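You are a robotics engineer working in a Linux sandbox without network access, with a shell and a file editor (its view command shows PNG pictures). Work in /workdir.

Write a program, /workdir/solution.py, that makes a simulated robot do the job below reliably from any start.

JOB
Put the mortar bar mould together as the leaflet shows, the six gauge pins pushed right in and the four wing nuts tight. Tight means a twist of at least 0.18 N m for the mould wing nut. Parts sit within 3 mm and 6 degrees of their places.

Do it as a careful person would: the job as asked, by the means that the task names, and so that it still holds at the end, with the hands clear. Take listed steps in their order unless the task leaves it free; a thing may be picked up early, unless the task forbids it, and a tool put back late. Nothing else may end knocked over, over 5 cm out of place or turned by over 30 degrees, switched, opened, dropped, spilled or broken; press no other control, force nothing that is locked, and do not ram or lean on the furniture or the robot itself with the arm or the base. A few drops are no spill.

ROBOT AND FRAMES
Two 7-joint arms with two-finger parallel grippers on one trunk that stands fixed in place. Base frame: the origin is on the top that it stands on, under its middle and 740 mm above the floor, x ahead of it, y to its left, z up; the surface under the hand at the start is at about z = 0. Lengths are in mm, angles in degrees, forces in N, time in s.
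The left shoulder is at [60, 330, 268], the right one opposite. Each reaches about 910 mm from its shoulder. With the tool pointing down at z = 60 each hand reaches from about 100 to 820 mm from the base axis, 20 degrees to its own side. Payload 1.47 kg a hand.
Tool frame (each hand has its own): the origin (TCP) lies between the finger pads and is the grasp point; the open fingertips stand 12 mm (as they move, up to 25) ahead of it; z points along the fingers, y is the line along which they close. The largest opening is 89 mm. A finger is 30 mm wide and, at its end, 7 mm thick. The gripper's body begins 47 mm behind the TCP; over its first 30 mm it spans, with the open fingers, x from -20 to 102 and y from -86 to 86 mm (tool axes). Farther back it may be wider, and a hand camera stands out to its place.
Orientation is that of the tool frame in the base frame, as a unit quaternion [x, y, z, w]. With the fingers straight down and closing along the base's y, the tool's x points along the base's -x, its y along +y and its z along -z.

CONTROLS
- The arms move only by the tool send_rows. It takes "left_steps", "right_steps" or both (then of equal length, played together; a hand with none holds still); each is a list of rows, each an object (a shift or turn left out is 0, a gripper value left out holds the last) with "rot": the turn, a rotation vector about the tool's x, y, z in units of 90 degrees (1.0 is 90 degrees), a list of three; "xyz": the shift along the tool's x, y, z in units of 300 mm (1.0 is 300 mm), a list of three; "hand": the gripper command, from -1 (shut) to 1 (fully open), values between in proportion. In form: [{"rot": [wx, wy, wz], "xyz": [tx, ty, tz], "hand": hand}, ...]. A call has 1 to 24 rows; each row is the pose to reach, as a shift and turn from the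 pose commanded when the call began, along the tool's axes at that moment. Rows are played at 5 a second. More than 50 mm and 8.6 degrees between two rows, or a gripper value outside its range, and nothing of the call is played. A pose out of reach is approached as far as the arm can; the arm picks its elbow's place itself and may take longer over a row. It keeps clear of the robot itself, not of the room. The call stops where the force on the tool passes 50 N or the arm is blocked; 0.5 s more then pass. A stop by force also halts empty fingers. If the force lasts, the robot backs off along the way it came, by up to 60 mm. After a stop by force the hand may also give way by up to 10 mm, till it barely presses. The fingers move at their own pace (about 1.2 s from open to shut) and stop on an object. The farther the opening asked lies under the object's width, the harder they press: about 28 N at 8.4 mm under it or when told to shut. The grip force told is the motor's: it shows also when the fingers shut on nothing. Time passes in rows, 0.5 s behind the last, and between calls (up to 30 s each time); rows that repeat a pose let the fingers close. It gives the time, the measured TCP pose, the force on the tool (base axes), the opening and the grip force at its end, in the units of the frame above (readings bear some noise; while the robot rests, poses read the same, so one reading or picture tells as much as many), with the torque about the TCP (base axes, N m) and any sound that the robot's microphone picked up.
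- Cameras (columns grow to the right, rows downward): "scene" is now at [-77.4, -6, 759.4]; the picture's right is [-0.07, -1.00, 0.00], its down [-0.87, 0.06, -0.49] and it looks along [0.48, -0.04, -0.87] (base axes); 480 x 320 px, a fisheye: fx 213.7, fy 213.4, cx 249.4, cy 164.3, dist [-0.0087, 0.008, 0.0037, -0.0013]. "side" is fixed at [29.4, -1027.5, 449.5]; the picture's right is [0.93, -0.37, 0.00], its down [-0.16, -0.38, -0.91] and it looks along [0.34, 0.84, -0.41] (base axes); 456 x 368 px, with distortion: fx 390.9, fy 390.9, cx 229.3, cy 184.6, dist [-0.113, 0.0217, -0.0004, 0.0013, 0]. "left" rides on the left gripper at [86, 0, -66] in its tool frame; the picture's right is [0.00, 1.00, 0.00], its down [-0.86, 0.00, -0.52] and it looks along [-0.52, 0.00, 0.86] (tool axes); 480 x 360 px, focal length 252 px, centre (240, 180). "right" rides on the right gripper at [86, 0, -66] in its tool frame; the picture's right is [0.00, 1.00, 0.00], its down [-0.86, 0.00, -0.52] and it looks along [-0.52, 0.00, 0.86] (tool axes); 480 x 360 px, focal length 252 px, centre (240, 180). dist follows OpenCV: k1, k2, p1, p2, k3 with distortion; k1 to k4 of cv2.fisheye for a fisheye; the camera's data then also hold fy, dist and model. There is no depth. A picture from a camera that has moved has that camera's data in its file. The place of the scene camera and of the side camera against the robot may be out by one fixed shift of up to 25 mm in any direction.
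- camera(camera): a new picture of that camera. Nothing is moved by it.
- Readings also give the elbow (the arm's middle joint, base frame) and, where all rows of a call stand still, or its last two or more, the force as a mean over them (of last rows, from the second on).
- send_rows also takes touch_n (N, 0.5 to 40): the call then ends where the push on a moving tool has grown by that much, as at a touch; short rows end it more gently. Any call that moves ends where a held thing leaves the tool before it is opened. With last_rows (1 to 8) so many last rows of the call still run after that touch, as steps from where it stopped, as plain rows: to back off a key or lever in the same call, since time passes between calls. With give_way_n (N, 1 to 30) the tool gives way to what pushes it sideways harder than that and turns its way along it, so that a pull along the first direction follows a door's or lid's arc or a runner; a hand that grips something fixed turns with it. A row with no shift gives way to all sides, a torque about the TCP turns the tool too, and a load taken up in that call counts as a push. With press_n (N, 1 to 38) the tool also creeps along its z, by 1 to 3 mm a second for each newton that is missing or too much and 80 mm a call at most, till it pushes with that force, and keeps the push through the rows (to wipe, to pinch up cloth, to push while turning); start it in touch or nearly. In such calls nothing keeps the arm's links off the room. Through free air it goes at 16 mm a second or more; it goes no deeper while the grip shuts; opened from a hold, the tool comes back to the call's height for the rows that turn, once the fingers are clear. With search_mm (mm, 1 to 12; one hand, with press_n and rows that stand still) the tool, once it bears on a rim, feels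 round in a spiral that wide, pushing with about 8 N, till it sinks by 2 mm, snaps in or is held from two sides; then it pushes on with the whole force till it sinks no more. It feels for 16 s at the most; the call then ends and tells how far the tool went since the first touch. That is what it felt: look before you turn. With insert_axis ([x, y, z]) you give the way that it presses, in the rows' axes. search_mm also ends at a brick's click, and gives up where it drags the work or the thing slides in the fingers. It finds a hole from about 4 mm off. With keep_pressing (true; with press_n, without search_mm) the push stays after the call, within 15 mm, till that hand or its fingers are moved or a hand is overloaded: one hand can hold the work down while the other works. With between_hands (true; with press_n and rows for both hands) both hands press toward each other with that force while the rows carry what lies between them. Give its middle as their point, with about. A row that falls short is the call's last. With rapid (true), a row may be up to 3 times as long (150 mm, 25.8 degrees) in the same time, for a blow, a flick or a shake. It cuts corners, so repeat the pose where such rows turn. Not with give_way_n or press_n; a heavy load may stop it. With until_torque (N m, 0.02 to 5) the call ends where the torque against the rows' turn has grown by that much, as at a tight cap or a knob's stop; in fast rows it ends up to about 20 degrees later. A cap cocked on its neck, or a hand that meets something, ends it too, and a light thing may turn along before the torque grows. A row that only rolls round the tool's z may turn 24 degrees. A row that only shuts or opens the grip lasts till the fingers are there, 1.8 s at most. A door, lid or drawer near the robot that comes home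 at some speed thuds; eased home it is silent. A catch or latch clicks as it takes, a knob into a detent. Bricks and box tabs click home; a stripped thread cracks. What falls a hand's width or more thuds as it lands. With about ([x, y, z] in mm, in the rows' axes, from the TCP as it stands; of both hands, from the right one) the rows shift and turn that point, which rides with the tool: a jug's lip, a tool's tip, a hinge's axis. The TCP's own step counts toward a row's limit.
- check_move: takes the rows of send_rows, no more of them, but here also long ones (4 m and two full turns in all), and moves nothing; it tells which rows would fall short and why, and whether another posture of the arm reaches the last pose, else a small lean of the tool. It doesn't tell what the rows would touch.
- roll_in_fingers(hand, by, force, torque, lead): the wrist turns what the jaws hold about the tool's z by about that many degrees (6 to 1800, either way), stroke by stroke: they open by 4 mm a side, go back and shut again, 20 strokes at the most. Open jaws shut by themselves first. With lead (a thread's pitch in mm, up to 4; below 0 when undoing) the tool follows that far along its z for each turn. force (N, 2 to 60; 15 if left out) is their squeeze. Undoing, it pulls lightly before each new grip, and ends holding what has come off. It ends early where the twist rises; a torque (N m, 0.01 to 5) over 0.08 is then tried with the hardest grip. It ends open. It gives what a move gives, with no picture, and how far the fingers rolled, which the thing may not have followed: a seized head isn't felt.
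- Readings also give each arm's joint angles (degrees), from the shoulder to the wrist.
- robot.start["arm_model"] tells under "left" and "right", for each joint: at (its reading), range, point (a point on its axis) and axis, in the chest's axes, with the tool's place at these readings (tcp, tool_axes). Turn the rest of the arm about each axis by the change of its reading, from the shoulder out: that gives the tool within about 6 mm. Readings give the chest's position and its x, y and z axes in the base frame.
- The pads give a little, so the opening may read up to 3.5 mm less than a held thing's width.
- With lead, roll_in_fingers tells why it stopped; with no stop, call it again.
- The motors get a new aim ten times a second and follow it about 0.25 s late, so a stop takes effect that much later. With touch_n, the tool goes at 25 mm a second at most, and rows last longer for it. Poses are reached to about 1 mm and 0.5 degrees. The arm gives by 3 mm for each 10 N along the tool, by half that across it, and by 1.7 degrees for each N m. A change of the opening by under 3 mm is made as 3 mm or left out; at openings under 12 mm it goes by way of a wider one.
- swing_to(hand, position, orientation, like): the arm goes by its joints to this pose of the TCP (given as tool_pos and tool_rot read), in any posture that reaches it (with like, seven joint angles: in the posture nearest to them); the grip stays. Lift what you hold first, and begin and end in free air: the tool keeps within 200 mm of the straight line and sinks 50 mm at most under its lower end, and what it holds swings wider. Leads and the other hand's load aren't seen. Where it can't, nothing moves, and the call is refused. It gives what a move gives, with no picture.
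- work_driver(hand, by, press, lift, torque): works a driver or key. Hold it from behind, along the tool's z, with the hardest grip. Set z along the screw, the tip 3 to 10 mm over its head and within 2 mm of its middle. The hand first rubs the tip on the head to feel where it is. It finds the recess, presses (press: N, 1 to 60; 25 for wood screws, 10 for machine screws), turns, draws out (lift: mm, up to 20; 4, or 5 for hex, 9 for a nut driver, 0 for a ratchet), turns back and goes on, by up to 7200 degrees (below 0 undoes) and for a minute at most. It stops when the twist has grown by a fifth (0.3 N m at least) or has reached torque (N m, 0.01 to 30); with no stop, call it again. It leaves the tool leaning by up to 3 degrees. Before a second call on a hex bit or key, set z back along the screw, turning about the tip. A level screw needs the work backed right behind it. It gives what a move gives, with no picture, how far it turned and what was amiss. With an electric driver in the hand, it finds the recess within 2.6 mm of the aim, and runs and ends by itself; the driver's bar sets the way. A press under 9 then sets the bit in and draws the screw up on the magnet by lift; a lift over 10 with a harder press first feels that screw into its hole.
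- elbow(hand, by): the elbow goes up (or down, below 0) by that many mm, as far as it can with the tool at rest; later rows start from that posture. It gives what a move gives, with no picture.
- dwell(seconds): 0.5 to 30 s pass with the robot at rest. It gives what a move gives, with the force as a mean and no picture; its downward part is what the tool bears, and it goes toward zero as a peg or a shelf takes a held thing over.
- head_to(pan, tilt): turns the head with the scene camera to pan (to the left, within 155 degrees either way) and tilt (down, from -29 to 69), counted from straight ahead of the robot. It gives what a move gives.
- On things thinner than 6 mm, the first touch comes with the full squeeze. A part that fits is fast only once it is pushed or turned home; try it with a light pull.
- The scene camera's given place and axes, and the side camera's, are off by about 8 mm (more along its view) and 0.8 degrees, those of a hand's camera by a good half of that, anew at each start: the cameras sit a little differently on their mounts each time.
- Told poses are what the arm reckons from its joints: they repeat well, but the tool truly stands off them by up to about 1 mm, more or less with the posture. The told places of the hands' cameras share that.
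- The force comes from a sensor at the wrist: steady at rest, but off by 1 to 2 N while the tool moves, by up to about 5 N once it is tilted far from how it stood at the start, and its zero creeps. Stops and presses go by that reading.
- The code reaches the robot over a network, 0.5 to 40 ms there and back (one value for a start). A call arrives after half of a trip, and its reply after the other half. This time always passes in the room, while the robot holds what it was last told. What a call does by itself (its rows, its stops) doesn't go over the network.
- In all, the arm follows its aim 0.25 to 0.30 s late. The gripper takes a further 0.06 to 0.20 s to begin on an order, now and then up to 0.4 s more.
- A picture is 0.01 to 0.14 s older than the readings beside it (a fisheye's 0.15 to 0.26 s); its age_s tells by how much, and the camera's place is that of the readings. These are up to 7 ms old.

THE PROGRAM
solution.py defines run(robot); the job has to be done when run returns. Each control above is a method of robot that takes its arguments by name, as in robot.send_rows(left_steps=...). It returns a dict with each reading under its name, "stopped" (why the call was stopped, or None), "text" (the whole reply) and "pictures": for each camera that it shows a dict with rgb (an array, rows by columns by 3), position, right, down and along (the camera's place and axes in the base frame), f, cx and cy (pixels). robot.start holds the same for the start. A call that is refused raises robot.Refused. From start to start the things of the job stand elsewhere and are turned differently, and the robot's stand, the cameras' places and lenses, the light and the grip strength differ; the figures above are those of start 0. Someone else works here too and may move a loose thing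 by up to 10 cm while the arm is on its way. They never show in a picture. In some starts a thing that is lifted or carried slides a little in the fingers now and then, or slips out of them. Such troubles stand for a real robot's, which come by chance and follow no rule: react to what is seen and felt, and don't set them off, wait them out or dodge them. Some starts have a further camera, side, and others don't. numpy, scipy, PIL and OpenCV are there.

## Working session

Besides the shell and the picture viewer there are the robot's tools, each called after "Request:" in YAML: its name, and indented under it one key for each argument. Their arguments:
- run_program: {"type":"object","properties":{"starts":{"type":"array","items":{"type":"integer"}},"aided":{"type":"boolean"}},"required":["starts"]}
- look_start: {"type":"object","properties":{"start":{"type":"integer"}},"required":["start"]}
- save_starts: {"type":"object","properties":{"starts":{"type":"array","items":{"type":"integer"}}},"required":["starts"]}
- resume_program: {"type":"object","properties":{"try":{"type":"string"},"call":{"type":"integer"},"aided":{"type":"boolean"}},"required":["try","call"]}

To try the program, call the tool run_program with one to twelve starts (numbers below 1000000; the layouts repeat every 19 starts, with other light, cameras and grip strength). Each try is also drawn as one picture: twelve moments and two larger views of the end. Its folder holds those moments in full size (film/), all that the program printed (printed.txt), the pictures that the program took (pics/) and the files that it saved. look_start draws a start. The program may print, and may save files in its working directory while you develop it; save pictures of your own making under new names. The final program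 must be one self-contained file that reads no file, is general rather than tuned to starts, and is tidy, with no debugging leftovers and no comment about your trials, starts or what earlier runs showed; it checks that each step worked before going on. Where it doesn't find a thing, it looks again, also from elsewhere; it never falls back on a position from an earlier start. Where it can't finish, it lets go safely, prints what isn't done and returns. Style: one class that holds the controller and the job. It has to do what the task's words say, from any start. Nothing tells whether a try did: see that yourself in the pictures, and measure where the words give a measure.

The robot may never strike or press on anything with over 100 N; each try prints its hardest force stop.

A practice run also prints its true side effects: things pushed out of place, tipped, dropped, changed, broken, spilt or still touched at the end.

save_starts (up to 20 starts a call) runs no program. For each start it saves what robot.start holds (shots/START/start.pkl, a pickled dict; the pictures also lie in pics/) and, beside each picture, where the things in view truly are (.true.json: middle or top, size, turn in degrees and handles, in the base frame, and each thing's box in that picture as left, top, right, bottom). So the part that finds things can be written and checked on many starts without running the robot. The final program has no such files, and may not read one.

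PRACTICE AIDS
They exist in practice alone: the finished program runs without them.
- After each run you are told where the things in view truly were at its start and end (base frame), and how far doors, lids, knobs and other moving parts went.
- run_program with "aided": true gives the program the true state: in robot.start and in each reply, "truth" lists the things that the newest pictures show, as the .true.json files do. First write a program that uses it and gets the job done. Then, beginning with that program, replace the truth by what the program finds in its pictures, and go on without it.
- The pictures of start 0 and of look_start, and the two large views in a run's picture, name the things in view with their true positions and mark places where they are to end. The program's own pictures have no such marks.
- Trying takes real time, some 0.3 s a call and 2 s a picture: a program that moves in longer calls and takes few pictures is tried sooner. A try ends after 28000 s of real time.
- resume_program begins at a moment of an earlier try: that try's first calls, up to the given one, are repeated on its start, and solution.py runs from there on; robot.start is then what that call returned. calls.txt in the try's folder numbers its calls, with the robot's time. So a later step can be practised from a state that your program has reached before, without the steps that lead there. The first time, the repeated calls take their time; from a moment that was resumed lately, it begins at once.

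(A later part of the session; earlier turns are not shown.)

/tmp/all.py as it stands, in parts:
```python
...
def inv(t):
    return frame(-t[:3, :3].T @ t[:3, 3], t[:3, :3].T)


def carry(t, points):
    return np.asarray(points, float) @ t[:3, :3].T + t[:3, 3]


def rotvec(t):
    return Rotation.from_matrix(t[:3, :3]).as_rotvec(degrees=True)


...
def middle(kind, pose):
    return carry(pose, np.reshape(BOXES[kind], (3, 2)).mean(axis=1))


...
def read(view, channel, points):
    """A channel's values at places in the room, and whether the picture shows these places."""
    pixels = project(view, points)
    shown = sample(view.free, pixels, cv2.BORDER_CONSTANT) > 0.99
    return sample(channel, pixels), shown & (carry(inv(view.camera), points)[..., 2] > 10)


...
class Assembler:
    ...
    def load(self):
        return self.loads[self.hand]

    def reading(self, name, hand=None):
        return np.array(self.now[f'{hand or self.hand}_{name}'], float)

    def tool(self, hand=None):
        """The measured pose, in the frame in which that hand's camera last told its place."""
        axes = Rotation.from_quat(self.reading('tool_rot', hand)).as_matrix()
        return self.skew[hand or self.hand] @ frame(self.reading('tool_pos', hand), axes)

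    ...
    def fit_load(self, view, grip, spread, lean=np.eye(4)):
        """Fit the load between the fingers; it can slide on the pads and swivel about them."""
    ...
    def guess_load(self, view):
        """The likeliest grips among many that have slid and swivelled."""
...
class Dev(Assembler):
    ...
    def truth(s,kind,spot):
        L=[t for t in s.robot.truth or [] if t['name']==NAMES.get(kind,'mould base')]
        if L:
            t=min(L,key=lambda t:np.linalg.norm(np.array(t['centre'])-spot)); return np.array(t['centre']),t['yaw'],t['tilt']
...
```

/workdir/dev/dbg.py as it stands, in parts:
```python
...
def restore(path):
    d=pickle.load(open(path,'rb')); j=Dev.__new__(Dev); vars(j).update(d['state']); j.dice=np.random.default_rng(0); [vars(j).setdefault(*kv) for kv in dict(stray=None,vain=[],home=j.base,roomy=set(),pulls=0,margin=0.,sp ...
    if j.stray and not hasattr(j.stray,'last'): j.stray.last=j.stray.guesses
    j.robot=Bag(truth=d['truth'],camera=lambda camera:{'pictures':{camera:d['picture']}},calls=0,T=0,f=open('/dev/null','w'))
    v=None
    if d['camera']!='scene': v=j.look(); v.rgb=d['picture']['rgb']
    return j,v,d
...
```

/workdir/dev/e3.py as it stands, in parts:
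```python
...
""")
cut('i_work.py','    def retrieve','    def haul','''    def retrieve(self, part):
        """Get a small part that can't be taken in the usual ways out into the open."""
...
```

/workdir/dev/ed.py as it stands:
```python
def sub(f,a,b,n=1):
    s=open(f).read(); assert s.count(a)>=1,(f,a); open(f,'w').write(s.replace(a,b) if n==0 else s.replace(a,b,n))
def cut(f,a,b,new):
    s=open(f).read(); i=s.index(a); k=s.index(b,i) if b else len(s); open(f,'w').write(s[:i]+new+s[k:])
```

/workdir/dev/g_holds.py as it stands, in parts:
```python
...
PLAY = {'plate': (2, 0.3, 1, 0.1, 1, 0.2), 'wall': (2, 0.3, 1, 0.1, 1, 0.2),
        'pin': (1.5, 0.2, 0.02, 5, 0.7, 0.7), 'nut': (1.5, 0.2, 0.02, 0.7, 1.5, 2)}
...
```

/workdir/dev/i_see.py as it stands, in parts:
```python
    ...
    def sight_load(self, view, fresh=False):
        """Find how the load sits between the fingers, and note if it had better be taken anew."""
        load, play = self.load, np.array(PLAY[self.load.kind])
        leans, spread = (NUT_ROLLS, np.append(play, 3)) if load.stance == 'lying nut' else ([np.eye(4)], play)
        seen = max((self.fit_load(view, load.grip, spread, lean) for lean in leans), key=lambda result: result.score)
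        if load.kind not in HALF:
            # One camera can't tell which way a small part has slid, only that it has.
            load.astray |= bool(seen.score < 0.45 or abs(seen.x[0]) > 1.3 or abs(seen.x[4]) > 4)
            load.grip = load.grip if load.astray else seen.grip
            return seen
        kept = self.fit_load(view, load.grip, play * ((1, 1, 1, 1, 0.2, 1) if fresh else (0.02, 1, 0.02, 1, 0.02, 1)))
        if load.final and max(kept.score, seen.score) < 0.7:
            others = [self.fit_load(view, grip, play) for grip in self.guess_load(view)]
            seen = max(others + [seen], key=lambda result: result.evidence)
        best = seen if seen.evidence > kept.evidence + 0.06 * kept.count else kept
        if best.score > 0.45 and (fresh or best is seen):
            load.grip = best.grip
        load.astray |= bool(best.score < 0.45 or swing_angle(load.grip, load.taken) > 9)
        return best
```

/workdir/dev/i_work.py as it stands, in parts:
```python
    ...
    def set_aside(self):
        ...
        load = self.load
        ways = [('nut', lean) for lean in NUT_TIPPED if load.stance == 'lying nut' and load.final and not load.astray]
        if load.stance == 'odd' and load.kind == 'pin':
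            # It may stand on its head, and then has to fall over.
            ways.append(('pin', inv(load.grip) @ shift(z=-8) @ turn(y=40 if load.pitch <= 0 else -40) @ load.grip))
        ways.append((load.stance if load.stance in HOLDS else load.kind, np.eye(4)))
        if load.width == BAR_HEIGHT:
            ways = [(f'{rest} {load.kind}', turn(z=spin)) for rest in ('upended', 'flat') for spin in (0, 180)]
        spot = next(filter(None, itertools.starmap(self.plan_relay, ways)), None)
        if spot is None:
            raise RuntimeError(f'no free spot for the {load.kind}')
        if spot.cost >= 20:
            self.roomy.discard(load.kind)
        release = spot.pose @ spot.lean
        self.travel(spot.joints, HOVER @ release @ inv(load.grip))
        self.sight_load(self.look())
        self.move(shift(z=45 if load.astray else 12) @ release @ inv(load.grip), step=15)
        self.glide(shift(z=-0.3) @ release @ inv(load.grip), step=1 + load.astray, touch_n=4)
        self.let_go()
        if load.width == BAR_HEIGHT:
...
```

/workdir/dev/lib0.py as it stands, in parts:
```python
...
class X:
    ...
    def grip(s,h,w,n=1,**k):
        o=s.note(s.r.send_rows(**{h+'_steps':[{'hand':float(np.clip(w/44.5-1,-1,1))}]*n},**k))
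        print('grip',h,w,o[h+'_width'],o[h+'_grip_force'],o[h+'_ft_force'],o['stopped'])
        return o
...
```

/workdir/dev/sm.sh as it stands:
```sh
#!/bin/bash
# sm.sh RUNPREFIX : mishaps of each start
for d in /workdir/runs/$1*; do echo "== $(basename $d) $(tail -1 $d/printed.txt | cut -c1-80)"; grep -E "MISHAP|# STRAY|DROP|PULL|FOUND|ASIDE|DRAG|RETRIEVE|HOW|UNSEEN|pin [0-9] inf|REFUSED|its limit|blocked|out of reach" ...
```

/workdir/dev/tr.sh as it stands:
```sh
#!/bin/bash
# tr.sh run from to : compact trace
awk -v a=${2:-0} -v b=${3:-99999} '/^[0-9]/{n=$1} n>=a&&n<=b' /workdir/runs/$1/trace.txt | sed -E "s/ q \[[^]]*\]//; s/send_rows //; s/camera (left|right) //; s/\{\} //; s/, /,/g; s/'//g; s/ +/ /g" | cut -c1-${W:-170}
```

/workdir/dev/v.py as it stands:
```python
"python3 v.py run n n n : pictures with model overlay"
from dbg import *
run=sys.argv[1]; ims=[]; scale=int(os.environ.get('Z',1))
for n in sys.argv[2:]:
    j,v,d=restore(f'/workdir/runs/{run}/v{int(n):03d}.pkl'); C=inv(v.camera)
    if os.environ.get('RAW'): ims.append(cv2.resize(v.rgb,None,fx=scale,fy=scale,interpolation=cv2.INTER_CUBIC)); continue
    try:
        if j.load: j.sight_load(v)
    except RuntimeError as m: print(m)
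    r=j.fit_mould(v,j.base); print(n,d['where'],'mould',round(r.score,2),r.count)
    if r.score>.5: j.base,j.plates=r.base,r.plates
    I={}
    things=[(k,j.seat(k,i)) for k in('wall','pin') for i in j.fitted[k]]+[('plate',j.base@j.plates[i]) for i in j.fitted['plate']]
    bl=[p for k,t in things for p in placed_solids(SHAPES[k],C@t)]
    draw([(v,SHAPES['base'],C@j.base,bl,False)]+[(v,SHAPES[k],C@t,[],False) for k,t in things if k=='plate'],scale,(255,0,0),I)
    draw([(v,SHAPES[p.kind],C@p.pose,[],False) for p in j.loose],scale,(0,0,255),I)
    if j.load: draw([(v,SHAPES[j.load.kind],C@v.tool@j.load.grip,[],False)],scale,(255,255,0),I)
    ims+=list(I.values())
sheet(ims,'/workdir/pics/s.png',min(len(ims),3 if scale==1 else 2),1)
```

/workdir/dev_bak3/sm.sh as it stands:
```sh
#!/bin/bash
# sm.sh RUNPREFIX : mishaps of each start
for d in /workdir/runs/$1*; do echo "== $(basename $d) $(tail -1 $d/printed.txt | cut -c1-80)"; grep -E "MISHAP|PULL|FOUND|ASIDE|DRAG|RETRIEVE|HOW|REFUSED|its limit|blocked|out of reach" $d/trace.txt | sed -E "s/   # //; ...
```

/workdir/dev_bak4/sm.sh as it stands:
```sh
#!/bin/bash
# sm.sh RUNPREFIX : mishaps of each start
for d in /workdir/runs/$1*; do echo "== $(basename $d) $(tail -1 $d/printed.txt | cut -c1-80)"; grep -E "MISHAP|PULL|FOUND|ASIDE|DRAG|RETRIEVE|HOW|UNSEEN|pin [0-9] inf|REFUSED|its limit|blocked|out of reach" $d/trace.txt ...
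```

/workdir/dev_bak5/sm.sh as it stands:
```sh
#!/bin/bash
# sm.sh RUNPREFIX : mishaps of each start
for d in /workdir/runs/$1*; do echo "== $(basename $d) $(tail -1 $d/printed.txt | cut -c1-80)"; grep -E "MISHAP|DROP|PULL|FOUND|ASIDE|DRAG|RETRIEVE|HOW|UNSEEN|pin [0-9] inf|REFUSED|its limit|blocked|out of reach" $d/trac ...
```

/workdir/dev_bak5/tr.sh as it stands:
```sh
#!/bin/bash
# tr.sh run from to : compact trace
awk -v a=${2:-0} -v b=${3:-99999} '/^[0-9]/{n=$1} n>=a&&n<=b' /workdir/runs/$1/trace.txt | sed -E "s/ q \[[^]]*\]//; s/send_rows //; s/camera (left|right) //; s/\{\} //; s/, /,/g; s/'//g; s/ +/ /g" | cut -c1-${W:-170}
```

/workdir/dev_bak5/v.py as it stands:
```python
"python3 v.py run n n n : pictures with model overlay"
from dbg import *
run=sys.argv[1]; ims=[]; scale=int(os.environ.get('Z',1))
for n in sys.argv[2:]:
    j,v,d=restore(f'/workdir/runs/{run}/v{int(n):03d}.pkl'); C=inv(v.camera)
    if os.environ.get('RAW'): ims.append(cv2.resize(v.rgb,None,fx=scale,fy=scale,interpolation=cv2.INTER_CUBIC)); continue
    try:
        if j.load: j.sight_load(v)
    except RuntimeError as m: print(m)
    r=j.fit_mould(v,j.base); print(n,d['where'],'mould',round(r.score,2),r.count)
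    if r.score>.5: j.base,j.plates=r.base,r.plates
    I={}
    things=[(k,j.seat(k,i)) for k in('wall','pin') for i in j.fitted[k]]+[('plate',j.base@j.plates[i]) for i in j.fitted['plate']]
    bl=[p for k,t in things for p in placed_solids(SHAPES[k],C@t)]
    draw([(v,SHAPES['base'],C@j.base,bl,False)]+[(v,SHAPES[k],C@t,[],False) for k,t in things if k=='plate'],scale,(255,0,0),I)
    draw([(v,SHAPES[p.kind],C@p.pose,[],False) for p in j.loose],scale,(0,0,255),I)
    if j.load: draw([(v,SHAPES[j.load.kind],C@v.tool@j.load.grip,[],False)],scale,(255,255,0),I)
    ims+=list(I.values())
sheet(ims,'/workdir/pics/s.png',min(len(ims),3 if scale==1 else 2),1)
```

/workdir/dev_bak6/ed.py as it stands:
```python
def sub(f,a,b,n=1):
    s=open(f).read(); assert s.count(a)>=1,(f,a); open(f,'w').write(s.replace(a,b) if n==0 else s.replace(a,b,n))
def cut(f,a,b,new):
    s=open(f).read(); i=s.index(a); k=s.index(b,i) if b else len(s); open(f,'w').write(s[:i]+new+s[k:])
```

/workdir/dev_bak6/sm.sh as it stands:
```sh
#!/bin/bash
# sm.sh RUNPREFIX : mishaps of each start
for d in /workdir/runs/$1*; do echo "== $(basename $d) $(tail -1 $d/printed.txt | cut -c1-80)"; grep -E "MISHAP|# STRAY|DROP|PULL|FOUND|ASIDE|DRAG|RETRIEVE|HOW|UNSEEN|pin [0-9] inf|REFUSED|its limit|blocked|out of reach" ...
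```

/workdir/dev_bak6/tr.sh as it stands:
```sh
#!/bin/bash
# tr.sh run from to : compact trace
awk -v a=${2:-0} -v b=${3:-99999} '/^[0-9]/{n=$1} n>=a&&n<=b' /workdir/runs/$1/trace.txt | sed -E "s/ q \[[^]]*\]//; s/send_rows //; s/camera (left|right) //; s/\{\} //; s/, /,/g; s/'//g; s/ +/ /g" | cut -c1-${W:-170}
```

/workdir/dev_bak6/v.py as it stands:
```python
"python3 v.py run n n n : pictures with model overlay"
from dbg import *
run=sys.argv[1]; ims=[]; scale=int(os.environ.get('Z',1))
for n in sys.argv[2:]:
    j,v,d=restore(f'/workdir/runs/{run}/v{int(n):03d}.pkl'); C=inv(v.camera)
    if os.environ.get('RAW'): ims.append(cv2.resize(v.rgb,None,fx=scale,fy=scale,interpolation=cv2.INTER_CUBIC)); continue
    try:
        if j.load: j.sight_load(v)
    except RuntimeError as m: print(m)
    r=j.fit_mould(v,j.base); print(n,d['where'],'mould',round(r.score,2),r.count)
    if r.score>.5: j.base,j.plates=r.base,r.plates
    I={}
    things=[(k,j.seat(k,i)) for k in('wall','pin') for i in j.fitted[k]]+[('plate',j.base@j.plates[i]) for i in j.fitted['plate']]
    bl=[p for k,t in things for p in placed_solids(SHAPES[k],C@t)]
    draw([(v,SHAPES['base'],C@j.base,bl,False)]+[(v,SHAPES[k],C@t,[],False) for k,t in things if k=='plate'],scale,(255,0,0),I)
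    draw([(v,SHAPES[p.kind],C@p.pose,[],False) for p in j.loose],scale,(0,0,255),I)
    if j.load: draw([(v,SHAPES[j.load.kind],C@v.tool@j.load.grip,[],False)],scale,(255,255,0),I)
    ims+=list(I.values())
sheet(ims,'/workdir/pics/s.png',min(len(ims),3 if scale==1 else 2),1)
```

Request:
run_program:
  starts: [71,73,77,78,65,66]
  aided: true

```text
start 71: the program ran to its end; ended at 1019 s after 522 calls; force stops 0; side effects: none; picture: runs/052_start71/film.png
truly, at the start (base frame, mm): mould base middle [337.0, -19.0, 33.0], turned -180.0 degrees; end plate middle [215.0, 230.0, 20.0], turned -112.0 degrees; gauge pin middle [293.0, 146.0, 7.0], turned -61.0 degrees; gauge pin middle [473.0, 194.0, 7.0], turned -53.0 degrees; gauge pin middle [592.0, 210.0, 7.0], turned 38.0 degrees; mould wall middle [541.0, 319.0, 20.0], turned -5.0 degrees; mould wall middle [176.0, 131.0, 20.0], turned -168.0 degrees; end plate middle [316.0, -232.0, 20.0], turned 90.0 degrees; gauge pin middle [293.0, -456.0, 7.0], turned 102.0 degrees; gauge pin middle [425.0, -404.0, 7.0], turned -36.0 degrees; gauge pin middle [443.0, -449.0, 7.0], turned 9.0 degrees; mould wall middle [333.0, -297.0, 20.0], turned -23.0 degrees; mould wall middle [188.0, -381.0, 20.0], turned 118.0 degrees; mould wing nut middle [511.0, -93.0, 6.0], turned -1.0 degrees; mould wing nut middle [475.0, 96.0, 6.0], turned -55.0 degrees; mould wing nut middle [513.0, -32.0, 6.0], turned -152.0 degrees
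truly, at the end (base frame, mm): mould base middle [337.0, -19.0, 33.0], turned -180.0 degrees; end plate middle [250.0, -18.0, 32.0], turned 0.0 degrees; gauge pin middle [293.0, 146.0, 7.0], turned -61.0 degrees; gauge pin middle [473.0, 194.0, 7.0], turned -53.0 degrees; gauge pin middle [592.0, 210.0, 7.0], turned 38.0 degrees; mould wall middle [337.0, 7.0, 32.0], turned 0.0 degrees; mould wall middle [337.0, 57.0, 32.0], turned 180.0 degrees; end plate middle [423.0, -18.0, 32.0], turned -180.0 degrees; gauge pin middle [293.0, -456.0, 7.0], turned 102.0 degrees; gauge pin middle [425.0, -404.0, 7.0], turned -36.0 degrees; gauge pin middle [443.0, -449.0, 7.0], turned 9.0 degrees; mould wall middle [337.0, -43.0, 32.0], turned 180.0 degrees; mould wall middle [338.0, -93.0, 32.0], turned 180.0 degrees; mould wing nut middle [511.0, -93.0, 6.0], turned -1.0 degrees; mould wing nut middle [475.0, 96.0, 6.0], turned -55.0 degrees; mould wing nut middle [513.0, -32.0, 6.0], turned -152.0 degrees
Not done: 6 x pin not fitted, 4 x nut not fitted, walls and pins not checked, 4 x nut not tight

start 73: the program ran to its end; ended at 885 s after 453 calls; force stops 0; side effects: none; picture: runs/052_start73/film.png
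truly, at the start (base frame, mm): mould base middle [379.0, -128.0, 33.0], turned 127.0 degrees; end plate middle [134.0, 104.0, 20.0], turned -136.0 degrees; gauge pin middle [290.0, 168.0, 7.0], turned -12.0 degrees; gauge pin middle [269.0, -8.0, 7.0], turned -74.0 degrees; gauge pin middle [261.0, 116.0, 7.0], turned -47.0 degrees; mould wall middle [169.0, -198.0, 20.0], turned 146.0 degrees; mould wall middle [77.0, 71.0, 20.0], turned 134.0 degrees; end plate middle [467.0, -314.0, 20.0], turned -13.0 degrees; gauge pin middle [576.0, -345.0, 7.0], turned -75.0 degrees; gauge pin middle [572.0, -408.0, 7.0], turned 135.0 degrees; gauge pin middle [676.0, -257.0, 7.0], turned 29.0 degrees; mould wall middle [469.0, -515.0, 20.0], turned -50.0 degrees; mould wall middle [680.0, -423.0, 20.0], turned -122.0 degrees; mould wing nut middle [320.0, 53.0, 11.0], turned -14.0 degrees; mould wing nut middle [403.0, 62.0, 11.0], turned -30.0 degrees; mould wing nut middle [578.0, -91.0, 6.0], turned -73.0 degrees
truly, at the end (base frame, mm): mould base middle [379.0, -128.0, 33.0], turned 127.0 degrees; end plate middle [431.0, -197.0, 32.0], turned 127.0 degrees; gauge pin middle [290.0, 168.0, 7.0], turned -12.0 degrees; gauge pin middle [269.0, -8.0, 7.0], turned -74.0 degrees; gauge pin middle [261.0, 116.0, 7.0], turned -47.0 degrees; mould wall middle [319.0, -173.0, 32.0], turned 127.0 degrees; mould wall middle [360.0, -144.0, 32.0], turned -53.0 degrees; end plate middle [327.0, -59.0, 32.0], turned -53.0 degrees; gauge pin middle [576.0, -345.0, 7.0], turned -75.0 degrees; gauge pin middle [572.0, -408.0, 7.0], turned 135.0 degrees; gauge pin middle [676.0, -257.0, 7.0], turned 29.0 degrees; mould wall middle [399.0, -112.0, 32.0], turned -53.0 degrees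; mould wall middle [439.0, -82.0, 32.0], turned -53.0 degrees; mould wing nut middle [320.0, 53.0, 11.0], turned -14.0 degrees; mould wing nut middle [403.0, 62.0, 11.0], turned -30.0 degrees; mould wing nut middle [578.0, -91.0, 6.0], turned -73.0 degrees
Not done: 6 x pin not fitted, 4 x nut not fitted, walls and pins not checked, 4 x nut not tight

start 77: the program ran to its end; ended at 1233 s after 599 calls; force stops 0; side effects: none; picture: runs/052_start77/film.png
truly, at the start (base frame, mm): mould base middle [453.0, 46.0, 33.0], turned 90.0 degrees; end plate middle [205.0, -205.0, 20.0], turned 92.0 degrees; gauge pin middle [285.0, -18.0, 7.0], turned -19.0 degrees; gauge pin middle [153.0, 52.0, 7.0], turned -8.0 degrees; gauge pin middle [246.0, 176.0, 7.0], turned 80.0 degrees; mould wall middle [206.0, -142.0, 20.0], turned 176.0 degrees; mould wall middle [93.0, 41.0, 20.0], turned 97.0 degrees; end plate middle [463.0, -189.0, 20.0], turned -92.0 degrees; gauge pin middle [642.0, -38.0, 7.0], turned 155.0 degrees; gauge pin middle [754.0, 103.0, 7.0], turned -179.0 degrees; gauge pin middle [599.0, 118.0, 7.0], turned 42.0 degrees; mould wall middle [753.0, -198.0, 20.0], turned -163.0 degrees; mould wall middle [868.0, -57.0, 20.0], turned 175.0 degrees; mould wing nut middle [324.0, 187.0, 6.0], turned -179.0 degrees; mould wing nut middle [251.0, 119.0, 6.0], turned 132.0 degrees; mould wing nut middle [672.0, 131.0, 11.0], turned -37.0 degrees
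truly, at the end (base frame, mm): mould base middle [453.0, 46.0, 33.0], turned 90.0 degrees; end plate middle [453.0, -40.0, 32.0], turned 90.0 degrees; gauge pin middle [285.0, -18.0, 7.0], turned -19.0 degrees; gauge pin middle [153.0, 52.0, 7.0], turned -8.0 degrees; gauge pin middle [246.0, 176.0, 7.0], turned 80.0 degrees; mould wall middle [378.0, 47.0, 32.0], turned -90.0 degrees; mould wall middle [478.0, 46.0, 32.0], turned -90.0 degrees; end plate middle [454.0, 133.0, 32.0], turned -90.0 degrees; gauge pin middle [642.0, -38.0, 7.0], turned 155.0 degrees; gauge pin middle [754.0, 103.0, 7.0], turned -179.0 degrees; gauge pin middle [599.0, 118.0, 7.0], turned 42.0 degrees; mould wall middle [528.0, 46.0, 32.0], turned -90.0 degrees; mould wall middle [428.0, 47.0, 32.0], turned -90.0 degrees; mould wing nut middle [324.0, 187.0, 6.0], turned -179.0 degrees; mould wing nut middle [251.0, 119.0, 6.0], turned 132.0 degrees; mould wing nut middle [672.0, 131.0, 11.0], turned -37.0 degrees
Not done: 6 x pin not fitted, 4 x nut not fitted, walls and pins not checked, 4 x nut not tight

start 78: the program ran to its end; ended at 1193 s after 590 calls; force stops 0; side effects: none; picture: runs/052_start78/film.png
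truly, at the start (base frame, mm): mould base middle [301.0, -62.0, 33.0], turned 13.0 degrees; end plate middle [238.0, 269.0, 20.0], turned 28.0 degrees; gauge pin middle [325.0, 137.0, 7.0], turned 84.0 degrees; gauge pin middle [343.0, 232.0, 7.0], turned -110.0 degrees; gauge pin middle [466.0, 204.0, 7.0], turned -107.0 degrees; mould wall middle [88.0, 93.0, 20.0], turned 81.0 degrees; mould wall middle [585.0, 200.0, 20.0], turned -19.0 degrees; end plate middle [282.0, -258.0, 20.0], turned 94.0 degrees; gauge pin middle [164.0, -430.0, 7.0], turned -69.0 degrees; gauge pin middle [417.0, -258.0, 7.0], turned 64.0 degrees; gauge pin middle [433.0, -342.0, 7.0], turned 74.0 degrees; mould wall middle [119.0, -156.0, 20.0], turned 86.0 degrees; mould wall middle [532.0, -460.0, 20.0], turned 1.0 degrees; mould wing nut middle [461.0, -92.0, 11.0], turned -114.0 degrees; mould wing nut middle [480.0, 87.0, 6.0], turned 160.0 degrees; mould wing nut middle [467.0, -200.0, 6.0], turned 1.0 degrees
truly, at the end (base frame, mm): mould base middle [301.0, -62.0, 33.0], turned 13.0 degrees; end plate middle [385.0, -43.0, 32.0], turned -167.0 degrees; gauge pin middle [325.0, 137.0, 7.0], turned 84.0 degrees; gauge pin middle [343.0, 232.0, 7.0], turned -110.0 degrees; gauge pin middle [466.0, 204.0, 7.0], turned -107.0 degrees; mould wall middle [285.0, 11.0, 32.0], turned 13.0 degrees; mould wall middle [294.0, -38.0, 32.0], turned 13.0 degrees; end plate middle [216.0, -81.0, 32.0], turned 13.0 degrees; gauge pin middle [164.0, -430.0, 7.0], turned -69.0 degrees; gauge pin middle [417.0, -258.0, 7.0], turned 64.0 degrees; gauge pin middle [433.0, -342.0, 7.0], turned 74.0 degrees; mould wall middle [317.0, -135.0, 32.0], turned 13.0 degrees; mould wall middle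 [307.0, -86.0, 32.0], turned -167.0 degrees; mould wing nut middle [461.0, -92.0, 11.0], turned -114.0 degrees; mould wing nut middle [480.0, 87.0, 6.0], turned 160.0 degrees; mould wing nut middle [467.0, -200.0, 6.0], turned 1.0 degrees
Not done: 6 x pin not fitted, 4 x nut not fitted, walls and pins not checked, 4 x nut not tight

start 65: the program ran to its end; ended at 349 s after 159 calls; force stops 0; side effects: bar end1 is still touched; picture: runs/052_start65/film.png
truly, at the start (base frame, mm): mould base middle [324.0, -47.0, 33.0], turned -87.0 degrees; end plate middle [139.0, 147.0, 20.0], turned 173.0 degrees; gauge pin middle [417.0, 328.0, 7.0], turned 43.0 degrees; gauge pin middle [449.0, 216.0, 7.0], turned -109.0 degrees; gauge pin middle [421.0, 161.0, 7.0], turned 20.0 degrees; mould wall middle [275.0, 149.0, 20.0], turned 157.0 degrees; mould wall middle [292.0, 300.0, 20.0], turned 112.0 degrees; end plate middle [538.0, -411.0, 20.0], turned -6.0 degrees; gauge pin middle [286.0, -358.0, 7.0], turned 70.0 degrees; gauge pin middle [283.0, -286.0, 7.0], turned 57.0 degrees; gauge pin middle [363.0, -308.0, 7.0], turned 165.0 degrees; mould wall middle [100.0, -186.0, 20.0], turned -83.0 degrees; mould wall middle [222.0, -279.0, 20.0], turned 87.0 degrees; mould wing nut middle [478.0, 121.0, 6.0], turned 116.0 degrees; mould wing nut middle [508.0, 212.0, 6.0], turned 88.0 degrees; mould wing nut middle [389.0, -207.0, 6.0], turned -83.0 degrees
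truly, at the end (base frame, mm): mould base middle [323.0, -47.0, 33.0], turned -88.0 degrees; end plate middle [139.0, 147.0, 20.0], turned 173.0 degrees; gauge pin middle [417.0, 328.0, 7.0], turned 43.0 degrees; gauge pin middle [449.0, 216.0, 7.0], turned -109.0 degrees; gauge pin middle [421.0, 161.0, 7.0], turned 20.0 degrees; mould wall middle [275.0, 149.0, 20.0], turned 157.0 degrees; mould wall middle [292.0, 300.0, 20.0], turned 112.0 degrees; end plate middle [385.0, 287.0, 629.0], turned 131.0 degrees; gauge pin middle [286.0, -358.0, 7.0], turned 70.0 degrees; gauge pin middle [283.0, -286.0, 7.0], turned 57.0 degrees; gauge pin middle [363.0, -308.0, 7.0], turned 165.0 degrees; mould wall middle [100.0, -186.0, 20.0], turned -83.0 degrees; mould wall middle [222.0, -279.0, 20.0], turned 87.0 degrees; mould wing nut middle [478.0, 121.0, 6.0], turned 116.0 degrees; mould wing nut middle [508.0, 212.0, 6.0], turned 88.0 degrees; mould wing nut middle [389.0, -207.0, 6.0], turned -83.0 degrees
Giving up: advance did not succeed
set_aside did not succeed
Not done: 2 x plate not fitted, 4 x wall not fitted, 6 x pin not fitted, 4 x nut not fitted, walls and pins not checked, 4 x nut not tight

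start 66: the program ran to its end; ended at 1437 s after 706 calls; force stops 0; side effects: none; picture: runs/052_start66/film.png
truly, at the start (base frame, mm): mould base middle [465.0, -18.0, 33.0], turned -179.0 degrees; end plate middle [643.0, 115.0, 20.0], turned -175.0 degrees; gauge pin middle [653.0, -109.0, 7.0], turned 167.0 degrees; gauge pin middle [704.0, -23.0, 7.0], turned -33.0 degrees; gauge pin middle [752.0, -169.0, 7.0], turned 14.0 degrees; mould wall middle [794.0, 207.0, 20.0], turned 108.0 degrees; mould wall middle [861.0, 18.0, 20.0], turned 169.0 degrees; end plate middle [290.0, 17.0, 20.0], turned 170.0 degrees; gauge pin middle [166.0, -153.0, 7.0], turned -1.0 degrees; gauge pin middle [178.0, -46.0, 7.0], turned 8.0 degrees; gauge pin middle [316.0, -139.0, 7.0], turned 17.0 degrees; mould wall middle [225.0, 224.0, 20.0], turned 100.0 degrees; mould wall middle [100.0, -16.0, 20.0], turned 75.0 degrees; mould wing nut middle [480.0, -175.0, 6.0], turned 29.0 degrees; mould wing nut middle [684.0, -196.0, 11.0], turned -157.0 degrees; mould wing nut middle [334.0, -188.0, 6.0], turned 100.0 degrees
truly, at the end (base frame, mm): mould base middle [465.0, -18.0, 33.0], turned -179.0 degrees; end plate middle [551.0, -17.0, 32.0], turned -179.0 degrees; gauge pin middle [653.0, -109.0, 7.0], turned 167.0 degrees; gauge pin middle [704.0, -23.0, 7.0], turned -33.0 degrees; gauge pin middle [752.0, -169.0, 7.0], turned 14.0 degrees; mould wall middle [464.0, 57.0, 32.0], turned 1.0 degrees; mould wall middle [466.0, -93.0, 32.0], turned 1.0 degrees; end plate middle [378.0, -19.0, 32.0], turned 1.0 degrees; gauge pin middle [166.0, -153.0, 7.0], turned -1.0 degrees; gauge pin middle [178.0, -46.0, 7.0], turned 8.0 degrees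; gauge pin middle [316.0, -139.0, 7.0], turned 17.0 degrees; mould wall middle [466.0, -43.0, 32.0], turned 1.0 degrees; mould wall middle [464.0, 7.0, 32.0], turned -180.0 degrees; mould wing nut middle [478.0, -176.0, 6.0], turned 29.0 degrees; mould wing nut middle [684.0, -196.0, 11.0], turned -157.0 degrees; mould wing nut middle [334.0, -188.0, 6.0], turned 100.0 degrees
Not done: 6 x pin not fitted, 4 x nut not fitted, walls and pins not checked, 4 x nut not tight
```

```bash
cd /workdir/dev; N=12 W=170 ./sm.sh 052_start65; grep -E "# load" /workdir/runs/052_start65/trace.txt | tail -4;  for s in 71 73 77 78 66; do N=60 W=70 ./sm.sh 052_start$s | grep -E "MISHAP|shove" | grep -v dropped | sed -E 's/ \[[0-9]+ t=.*//; s/^1 //; s/MISHAP //; s/\).*//' | tr '\n' ';' | cut -c1-600; echo; done
```

```text
== 052_start65 Not done: 2 x plate not fitted, 4 x wall not fitted, 6 x pin not fitted, 4 x nut
1 DROP plate above [66 t=98.8]
1 MISHAP dropped) [deliver, lower_bar]
1 STRAY plate [76. 34. 18.] up [0. 1. 0.] err[1. 0.4 0.3] yaw-8.5 tilt90 [79 t=117.6]
1 HOW left edges 0 58 [ 0. 0. 20.] 12.5 [79 t=117.6]
1 ASIDE plate True 1 [93 t=170.5]
1 STRAY plate [-172. -117. 100.] up [-1. -0.01 0. ] err[-0.8 1.8 0. ] yaw-67.0 tilt90 [115 t=212.7]
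1 HOW left faces 15 34 [-0. -0. 26.] 2.3 [115 t=212.7]
1 ASIDE plate True 1 [128 t=270.2]
1 MISHAP the plate did not go in) [lower_bar, lower_bar]
1 ASIDE plate True 2 [157 t=325.1]
1 MISHAP no free spot for the plate) [set_aside, set_aside]
1 ASIDE plate True 3 [157 t=325.1]
   # load plate 0.79 152 ASTRAY [ 0.   0.1  0.  -0.   0.   0. ] same err[-0.9 -0.2 -0.7] yaw-0.1 tilt0
   # load plate 0.74 138  [ 0.1  0.2 -0.7 -0.   0.  -0. ] err[-0.2  0.7  0.2] yaw-0.5 tilt0
   # load plate 0.83 138  same err[-1.8  0.2  0.4] yaw-0.3 tilt0
   # load plate 0.49 91 ASTRAY [ 2.  -0.1 -0.9 -0.   0.2 -0. ] [-9.  -0.1 -9.9 -0.  10.2 -0. ] err[-6.7 -0.1 16.8] yaw-0.5 tilt1
something is in the way of the wall;


HOW shove (left, np.int64(0;

the wall is not clear to see;the wall was not caught;the wall slipped out of the fingers;

the wall slipped out of the fingers;the wall slipped out of the fingers;something is in the way of the wall;the wall slipped out of the fingers;
```

```bash
cd /workdir/dev; W=140 ./tr.sh 052_start65 140 158 | sed 's/ T \[[^]]*\]//'; n=$(grep -E "^[0-9]+ camera" /workdir/runs/052_start65/trace.txt | tail -1 | awk '{print substr($4,2)+0}'); python3 v.py 052_start65 $((n-1)) $n
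```

```text
140 left 1 t 295.8 [159.4,-82.6,137.5] F [0.0,0.4,0.1] w 35.9 0.1 
141 left 4 t 297.2 [161.4,-82.4,77.7] F [-0.1,0.6,0.1] w 35.9 0.1 
142 v031 [pick_up,pick_up,grasp]
143 left 1 t 298.0 [160.6,-81.5,69.3] F [-0.1,0.4,0.2] w 35.9 0.1 
144 left 7 {touch_n: 6} t 300.0 [161.2,-81.9,37.5] F [0.0,0.5,0.4] w 35.9 0.1 
145 left 1 t 301.6 [161.1,-81.8,37.4] F [0.5,0.4,0.0] w 11.9 28.0 
146 left 7 t 303.5 [161.0,-81.0,137.4] F [-0.2,0.4,-6.7] w 11.9 27.6 
147 v032 [fit_next,pick_up,pick_up]
 # load plate 0.74 138 [ 0.1 0.2 -0.7 -0. 0. -0. ] err[-0.2 0.7 0.2] yaw-0.5 tilt0
148 swing_to left 0 t 305.2 [298.8,-137.1,183.6] F [-0.3,0.1,-6.5] w 11.9 27.5 
149 swing_to left 0 t 306.5 [359.4,-106.7,124.5] F [-0.1,0.2,-6.4] w 11.9 27.4 
150 v033 [advance,fit_next,deliver]
 # load plate 0.83 138 same err[-1.8 0.2 0.4] yaw-0.3 tilt0
 # mould 0.88 162 [ 0.79 -1.28 -0.18 -0.06 0. 0. 0. 0. 0. 0. ] err[ -0.9 -0.3 -33.1] yaw-0.6 tilt0
151 left 4 t 308.2 [328.5,-132.6,108.9] F [-0.1,-0.1,-6.3] w 11.9 27.7 
152 left 4 t 309.5 [329.5,-133.5,103.5] F [-0.2,0.2,-6.5] w 11.9 27.6 
153 left 24 t 314.9 [329.4,-133.6,99.1] F [-0.2,0.2,-6.6] w 11.9 28.3 
154 left 24 {touch_n: 9} t 320.2 [329.3,-132.8,95.4] F [-0.2,0.0,-6.4] w 11.9 27.9 
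155 v034 [sink_bar,level_bar,level_bar]
 # load plate 0.49 91 ASTRAY [ 2. -0.1 -0.9 -0. 0.2 -0. ] [-9. -0.1 -9.9 -0. 10.2 -0. ] err[-6.7 -0.1 16.8] yaw-0.5 tilt1
156 left 13 t 324.1 [335.5,-132.4,107.4] F [6.9,-2.0,-14.1] w 11.9 27.9 
 # height 74.4
 # MISHAP RuntimeError(the plate did not go in) [fit_next,deliver,lower_bar,lower_bar]
157 left 2 {touch_n: 20} t 325.1 [333.0,-134.5,120.2] F [2.9,-0.3,-5.1] w 11.9 28.1 
 # ASIDE plate True 2 [157 t=325.1 real=333]
 # MISHAP RuntimeError(no free spot for the plate) [fit_next,deliver,set_aside,set_aside]
 # ASIDE plate True 3 [157 t=325.1 real=334]
 # MISHAP RuntimeError(no free spot for the plate) [fit_next,deliver,set_aside,set_aside]
 # ASIDE plate True 4 [157 t=325.1 real=335]
 # MISHAP RuntimeError(no free spot for the plate) [fit_next,deliver,set_aside,set_aside]
 # ASIDE plate True 5 [157 t=325.1 real=335]
 # MISHAP RuntimeError(no free spot for the plate) [fit_next,deliver,set_aside,set_aside]
 # ASIDE plate True 6 [157 t=325.1 real=336]
 # MISHAP RuntimeError(no free spot for the plate) [fit_next,deliver,set_aside,set_aside]
 # ASIDE plate True 7 [157 t=325.1 real=337]
 # MISHAP RuntimeError(no free spot for the plate) [fit_next,deliver,set_aside,set_aside]
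 # ASIDE plate True 8 [157 t=325.1 real=337]
 # MISHAP RuntimeError(no free spot for the plate) [fit_next,deliver,set_aside,set_aside]
 # ASIDE plate True 9 [157 t=325.1 real=338]
 # MISHAP RuntimeError(no free spot for the plate) [fit_next,deliver,set_aside,set_aside]
 # ASIDE plate True 10 [157 t=325.1 real=339]
 # MISHAP RuntimeError(no free spot for the plate) [fit_next,deliver,set_aside,set_aside]
 # ASIDE plate True 11 [157 t=325.1 real=339]
 # MISHAP RuntimeError(no free spot for the plate) [fit_next,deliver,set_aside,set_aside]
 # ASIDE plate True 12 [157 t=325.1 real=340]
 # MISHAP RuntimeError(no free spot for the plate) [fit_next,deliver,set_aside,set_aside]
 # ASIDE plate True 13 [157 t=325.1 real=340]
 # MISHAP RuntimeError(no free spot for the plate) [fit_next,deliver,set_aside,set_aside]
 # ASIDE plate True 14 [157 t=325.1 real=341]
 # MISHAP RuntimeError(no free spot for the plate) [fit_next,deliver,set_aside,set_aside]
 # ASIDE plate True 15 [157 t=325.1 real=342]
 # MISHAP RuntimeError(no free spot for the plate) [fit_next,deliver,set_aside,set_aside]
 # ASIDE plate True 16 [157 t=325.1 real=342]
 # MISHAP RuntimeError(no free spot for the plate) [fit_next,deliver,set_aside,set_aside]
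 # ASIDE plate True 17 [157 t=325.1 real=343]
 # MISHAP RuntimeError(no free spot for the plate) [fit_next,deliver,set_aside,set_aside]
 # ASIDE plate True 18 [157 t=325.1 real=344]
 # MISHAP RuntimeError(no free spot for the plate) [fit_next,deliver,set_aside,set_aside]
 # ASIDE plate True 19 [157 t=325.1 real=344]
 # MISHAP RuntimeError(no free spot for the plate) [fit_next,deliver,set_aside,set_aside]
 # ASIDE plate True 20 [157 t=325.1 real=345]
 # MISHAP RuntimeError(no free spot for the plate) [fit_next,deliver,set_aside,set_aside]
 # ASIDE plate True 21 [157 t=325.1 real=345]
 # MISHAP RuntimeError(no free spot for the plate) [fit_next,deliver,set_aside,set_aside]
 # ASIDE plate True 22 [157 t=325.1 real=346]
 # MISHAP RuntimeError(no free spot for the plate) [fit_next,deliver,set_aside,set_aside]
 # ASIDE plate True 23 [157 t=325.1 real=346]
 # MISHAP RuntimeError(no free spot for the plate) [fit_next,deliver,set_aside,set_aside]
 # ASIDE plate True 24 [157 t=325.1 real=347]
 # MISHAP RuntimeError(no free spot for the plate) [fit_next,deliver,set_aside,set_aside]
 # ASIDE plate True 25 [157 t=325.1 real=348]
 # MISHAP RuntimeError(no free spot for the plate) [fit_next,deliver,set_aside,set_aside]
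 # ASIDE plate True 26 [157 t=325.1 real=348]
 # MISHAP RuntimeError(no free spot for the plate) [fit_next,deliver,set_aside,set_aside]
 # ASIDE plate True 27 [157 t=325.1 real=349]
 # MISHAP RuntimeError(no free spot for the plate) [fit_next,deliver,set_aside,set_aside]
 # ASIDE plate True 28 [157 t=325.1 real=350]
 # MISHAP RuntimeError(no free spot for the plate) [fit_next,deliver,set_aside,set_aside]
 # ASIDE plate True 29 [157 t=325.1 real=350]
 # MISHAP RuntimeError(no free spot for the plate) [fit_next,deliver,set_aside,set_aside]
 # ASIDE plate True 30 [157 t=325.1 real=351]
 # MISHAP RuntimeError(no free spot for the plate) [fit_next,deliver,set_aside,set_aside]
 # ASIDE plate True 31 [157 t=325.1 real=351]
 # MISHAP RuntimeError(no free spot for the plate) [fit_next,deliver,set_aside,set_aside]
 # ASIDE plate True 32 [157 t=325.1 real=352]
 # MISHAP RuntimeError(no free spot for the plate) [fit_next,deliver,set_aside,set_aside]
 # ASIDE plate True 33 [157 t=325.1 real=352]
 # MISHAP RuntimeError(no free spot for the plate) [fit_next,deliver,set_aside,set_aside]
 # ASIDE plate True 34 [157 t=325.1 real=352]
 # MISHAP RuntimeError(no free spot for the plate) [fit_next,deliver,set_aside,set_aside]
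 # ASIDE plate True 35 [157 t=325.1 real=353]
 # MISHAP RuntimeError(no free spot for the plate) [fit_next,deliver,set_aside,set_aside]
 # ASIDE plate True 35 [157 t=325.1 real=353]
 # MISHAP RuntimeError(no free spot for the plate) []
 # ASIDE plate True 35 [157 t=325.1 real=354]
 # MISHAP RuntimeError(no free spot for the plate) []
 # ASIDE plate True 35 [157 t=325.1 real=354]
 # MISHAP RuntimeError(no free spot for the plate) []
158 swing_to left 0 t 347.4 [464.5,9.2,435.5] F [-0.8,0.1,-7.1] w 11.9 27.9 
33 ['advance', 'fit_next', 'deliver'] mould 0.88 162
34 ['sink_bar', 'level_bar', 'level_bar'] mould 0.8 94
```

View /workdir/pics/s.png

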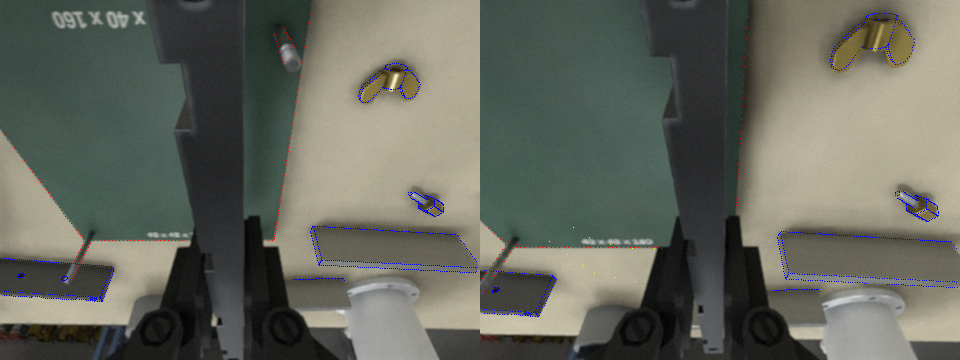

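```bash
cd /workdir/dev; cat > t46.py <<'E'
from dbg import *
import re
def show(p,tag=''):
    j,v,d=restore(p); load=j.load; play=np.array(PLAY[load.kind]); P=np.array([load.pad[0],0,load.pad[1]])
    kept=j.fit_load(v,load.grip,play*(0.02,1,0.02,1,0.02,1)); seen=j.fit_load(v,load.grip,play)
    far=max([j.fit_load(v,g,play) for g in j.guess_load(v)],key=lambda r:r.evidence)
    def t(r):
        e=r.grip@inv(load.grip); x=np.append((carry(e,P)-P)[[0,2]],rotvec(e)[1]).round().astype(int)
        T=j.truth(load.kind,middle(load.kind,v.tool@r.grip)) if d['truth'] else None
        return f'{r.score:.2f}/{r.count}/{r.evidence:.0f} {x}'+(f' e{np.linalg.norm(middle(load.kind,v.tool@r.grip)-T[0]):.0f}' if T else '')
    print(p[14:-4],load.kind,'|',t(kept),'|',t(seen),'|',t(far))
for f in sorted(glob.glob('/workdir/runs/0[45][0-9]*/trace.txt')):
    if f[14:17]<'046': continue
    L=open(f).read().split('\n')
    for a,b in zip(L,L[1:]):
        m=re.match(r'   # load (plate|wall) (\S+) \d+ (ASTRAY \[[^]]*\])? *\[([^]]*)\]',b)
        if m and ' camera ' in a and 'free_bar' not in a and 'set_aside' not in a:
            x=np.array(m[4].split(),float)
            if abs(x[4])>3.5 or np.abs(x[:3]).max()>5: show(f[:-9]+a.split()[3]+'.pkl')
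E
python3 t46.py
```

```text
046_start41/v037 wall | 0.51/112/12 [0 0 0] e1 | 0.63/112/26 [0 0 0] e1 | 0.76/117/42 [0 5 2] e5
046_start41/v038 wall | 0.57/118/20 [0 0 0] e5 | 0.67/117/31 [ 0 -1  0] e4 | 0.81/115/47 [-1 -5 -1] e2
046_start55/v038 wall | 0.25/101/-15 [0 0 0] e5 | 0.47/93/7 [ 1  2 -1] e3 | 0.98/87/50 [ 1  6 -1] e2
048_start58/v052 wall | 0.50/102/10 [0 0 0] e2 | 0.59/99/19 [ 0 -1  2] e3 | 0.78/97/37 [0 0 5] e2
048_start59/v062 wall | 0.64/82/20 [0 0 0] e5 | 0.68/82/23 [1 0 0] e5 | 0.79/102/40 [-1  5 -4] e11
048_start60/v047 wall | 0.53/108/14 [0 0 0] e2 | 0.68/109/30 [0 1 0] e1 | 0.74/120/40 [-1 11  1] e9
048_start61/v057 wall | 0.62/101/23 [0 0 0] e1 | 0.70/105/31 [-1  0  0] e2 | 0.76/114/41 [0 8 2] e8
048_start63/v049 wall | 0.26/78/-11 [0 0 0] e2 | 0.39/80/-0 [1 1 1] e1 | 0.80/95/38 [-1  3  5] e3
048_start66/v109 wall | 0.66/56/15 [0 0 0] e1 | 0.68/57/16 [0 0 0] e1 | 1.00/55/33 [ 0 11 -3] e10
048_start66/v110 wall | 0.64/56/14 [0 0 0] e2 | 0.64/56/14 [0 0 0] e1 | 1.00/56/34 [ 1  8 -4] e6
049_start70/v042 wall | 0.19/104/-22 [0 0 0] | 0.32/95/-8 [-1  1 -2] | 0.60/119/24 [-8  8  1]
049_start70/v043 wall | 0.26/107/-15 [0 0 0] | 0.30/118/-12 [ 4 -2  3] | 0.81/105/43 [ 8 -3  4]
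049_start70/v044 wall | 0.14/109/-28 [0 0 0] | 0.25/108/-16 [2 0 2] | 0.80/89/35 [ 6 -5 12]
049_start70/v045 wall | 0.15/107/-26 [0 0 0] | 0.22/101/-18 [2 0 1] | 0.82/84/35 [ 5 -5 15]
049_start70/v046 wall | 0.11/109/-32 [0 0 0] | 0.19/104/-21 [3 0 1] | 0.83/84/36 [ 5 -5 15]
049_start70/v047 wall | 0.07/110/-36 [0 0 0] | 0.12/95/-26 [7 0 0] | 0.76/83/30 [ 5 -5 15]
049_start70/v048 wall | 0.13/111/-30 [0 0 0] | 0.17/104/-24 [2 0 1] | 0.77/84/31 [ 5 -5 15]
049_start70/v049 wall | 0.15/112/-28 [0 0 0] | 0.22/101/-19 [2 0 1] | 0.78/84/32 [ 5 -5 15]
049_start70/v050 wall | 0.19/106/-22 [0 0 0] | 0.18/110/-24 [0 0 2] | 0.74/84/29 [ 5 -5 15]
049_start70/v051 wall | 0.14/107/-28 [0 0 0] | 0.23/106/-18 [2 0 1] | 0.75/84/29 [ 5 -5 15]
049_start70/v052 wall | 0.09/104/-32 [0 0 0] | 0.18/100/-22 [2 0 1] | 0.80/84/34 [ 5 -5 15]
049_start70/v053 wall | 0.14/104/-27 [0 0 0] | 0.21/102/-19 [2 0 1] | 0.82/84/35 [ 5 -5 15]
049_start70/v054 wall | 0.10/106/-32 [0 0 0] | 0.17/102/-24 [2 0 1] | 0.78/84/32 [ 5 -5 15]
049_start70/v055 wall | 0.11/107/-31 [0 0 0] | 0.18/101/-22 [3 0 1] | 0.77/84/31 [ 5 -5 15]
049_start70/v056 wall | 0.13/108/-29 [0 0 0] | 0.20/99/-20 [3 0 1] | 0.78/84/32 [ 5 -5 15]
049_start75/v084 wall | 0.68/98/27 [0 0 0] | 0.69/99/29 [ 0 -1  1] | 0.81/100/41 [0 6 2]
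049_start76/v021 plate | 0.29/212/-24 [0 0 0] | 0.47/215/15 [-1  2 -2] | 0.90/213/106 [1 5 0]
049_start78/v039 wall | 0.52/114/13 [0 0 0] | 0.52/110/13 [ 0 -1  1] | 0.82/119/50 [0 0 4]
050_start69/v099 wall | 0.50/114/11 [0 0 0] e1 | 0.65/115/28 [0 1 0] e2 | 0.70/119/35 [-15   6   2] e17
050_start69/v100 wall | 0.62/120/27 [0 0 0] e16 | 0.68/117/33 [-1  0  0] e17 | 0.90/119/59 [15 -5 -1] e1
050_start79/v043 wall | 0.63/109/25 [0 0 0] e1 | 0.69/111/33 [0 0 0] e1 | 0.73/120/40 [-14   5   2] e15
050_start80/v053 wall | 0.53/118/16 [0 0 0] e2 | 0.62/118/26 [0 0 1] e2 | 0.77/121/45 [0 6 2] e6
050_start80/v063 wall | 0.43/108/3 [0 0 0] e1 | 0.56/110/18 [ 0 -1  1] e1 | 0.91/113/58 [ 0 -1  4] e1
050_start80/v073 wall | 0.56/119/19 [0 0 0] e2 | 0.69/119/35 [ 0 -1  0] e2 | 0.79/121/47 [0 6 2] e7
051_start69/v096 wall | 0.47/114/8 [0 0 0] e1 | 0.64/114/27 [0 2 0] e2 | 0.69/120/35 [-14   6   1] e16
051_start69/v097 wall | 0.62/120/26 [0 0 0] e16 | 0.70/120/36 [-1  0  0] e16 | 0.88/116/56 [14 -5 -1] e1
052_start65/v034 plate | 0.16/107/-26 [0 0 0] e5 | 0.27/134/-18 [0 0 2] e5 | 0.49/91/8 [ -9 -10  10] e18
```

```bash
cd /workdir/dev; cat > /tmp/e.py <<'E'
from ed import sub,cut
sub('i_see.py','''            others = [self.fit_load(view, grip, play) for grip in self.guess_load(view)]
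            seen = max(others + [seen], key=lambda result: result.evidence)
''','''            # Reflections in a bar also make edges, so a grip far from the last one has to be much better.
            others = [self.fit_load(view, grip, play) for grip in self.guess_load(view)]
            others = [other for other in others if other.score > 0.6 and other.evidence > seen.evidence + 22]
            seen = max(others + [seen], key=lambda result: result.evidence)
''')
sub('i_work.py','''        spot = next(filter(None, itertools.starmap(self.plan_relay, ways)), None)
        if spot is None:
            raise''','''        spot = next(filter(None, itertools.starmap(self.plan_relay, ways)), None)
        if spot is None:
            load.grip, load.opening = load.meant.grip, min(load.opening, self.reading('width') + 12)
            raise''')
E
PYTHONPATH=. python3 /tmp/e.py; grep -E "v04[0-9]|v05[0-9]" -A2 /workdir/runs/049_start70/trace.txt | grep -E "height|MISHAP" | tr -d '\n' | tr -s ' '; echo; grep -E "^[0-9]+ send_rows" /workdir/runs/049_start70/trace.txt | awk '$1>=150 && $1<=175' | grep touch | cut -c1-110; RAW=1 Z=1 python3 v.py 049_start70 40 42 45
```

```text
 # height 34.3 # height 23.6 # height 19.2 # height 19.2 # height 18.9 # height 18.9 # height 19.0 # height 19.1 # height 18.7 # height 19.3 # height 19.2 # height 19.1 # height 19.0 # height 18.9
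157 send_rows right 24 {'touch_n': 9} t 277.6 [414.9, 5.9, 90.2] F [-1.0, 0.4, -0.6] T [0.41, 0.03, 0.11] w 9.
160 send_rows right 24 {'touch_n': 9} t 284.0 [414.6, 4.8, 79.5] F [-0.2, -1.7, 0.3] T [0.41, -0.03, 0.04] w 9
163 send_rows right 24 {'touch_n': 9} t 289.1 [414.8, 4.2, 75.2] F [0.7, -0.1, -2.5] T [-0.09, -0.05, 0.03] w 
167 send_rows right 24 {'touch_n': 9} t 295.1 [414.5, 3.9, 75.5] F [1.3, -0.3, -2.3] T [0.01, -0.03, 0.0] w 9.
171 send_rows right 24 {'touch_n': 9} t 300.9 [414.4, 3.6, 75.2] F [0.7, -0.1, -2.1] T [-0.01, 0.0, -0.03] w 9
175 send_rows right 24 {'touch_n': 9} t 306.9 [415.0, 3.5, 75.0] F [-0.9, -1.3, 0.6] T [0.08, 0.01, 0.02] w 9.
```

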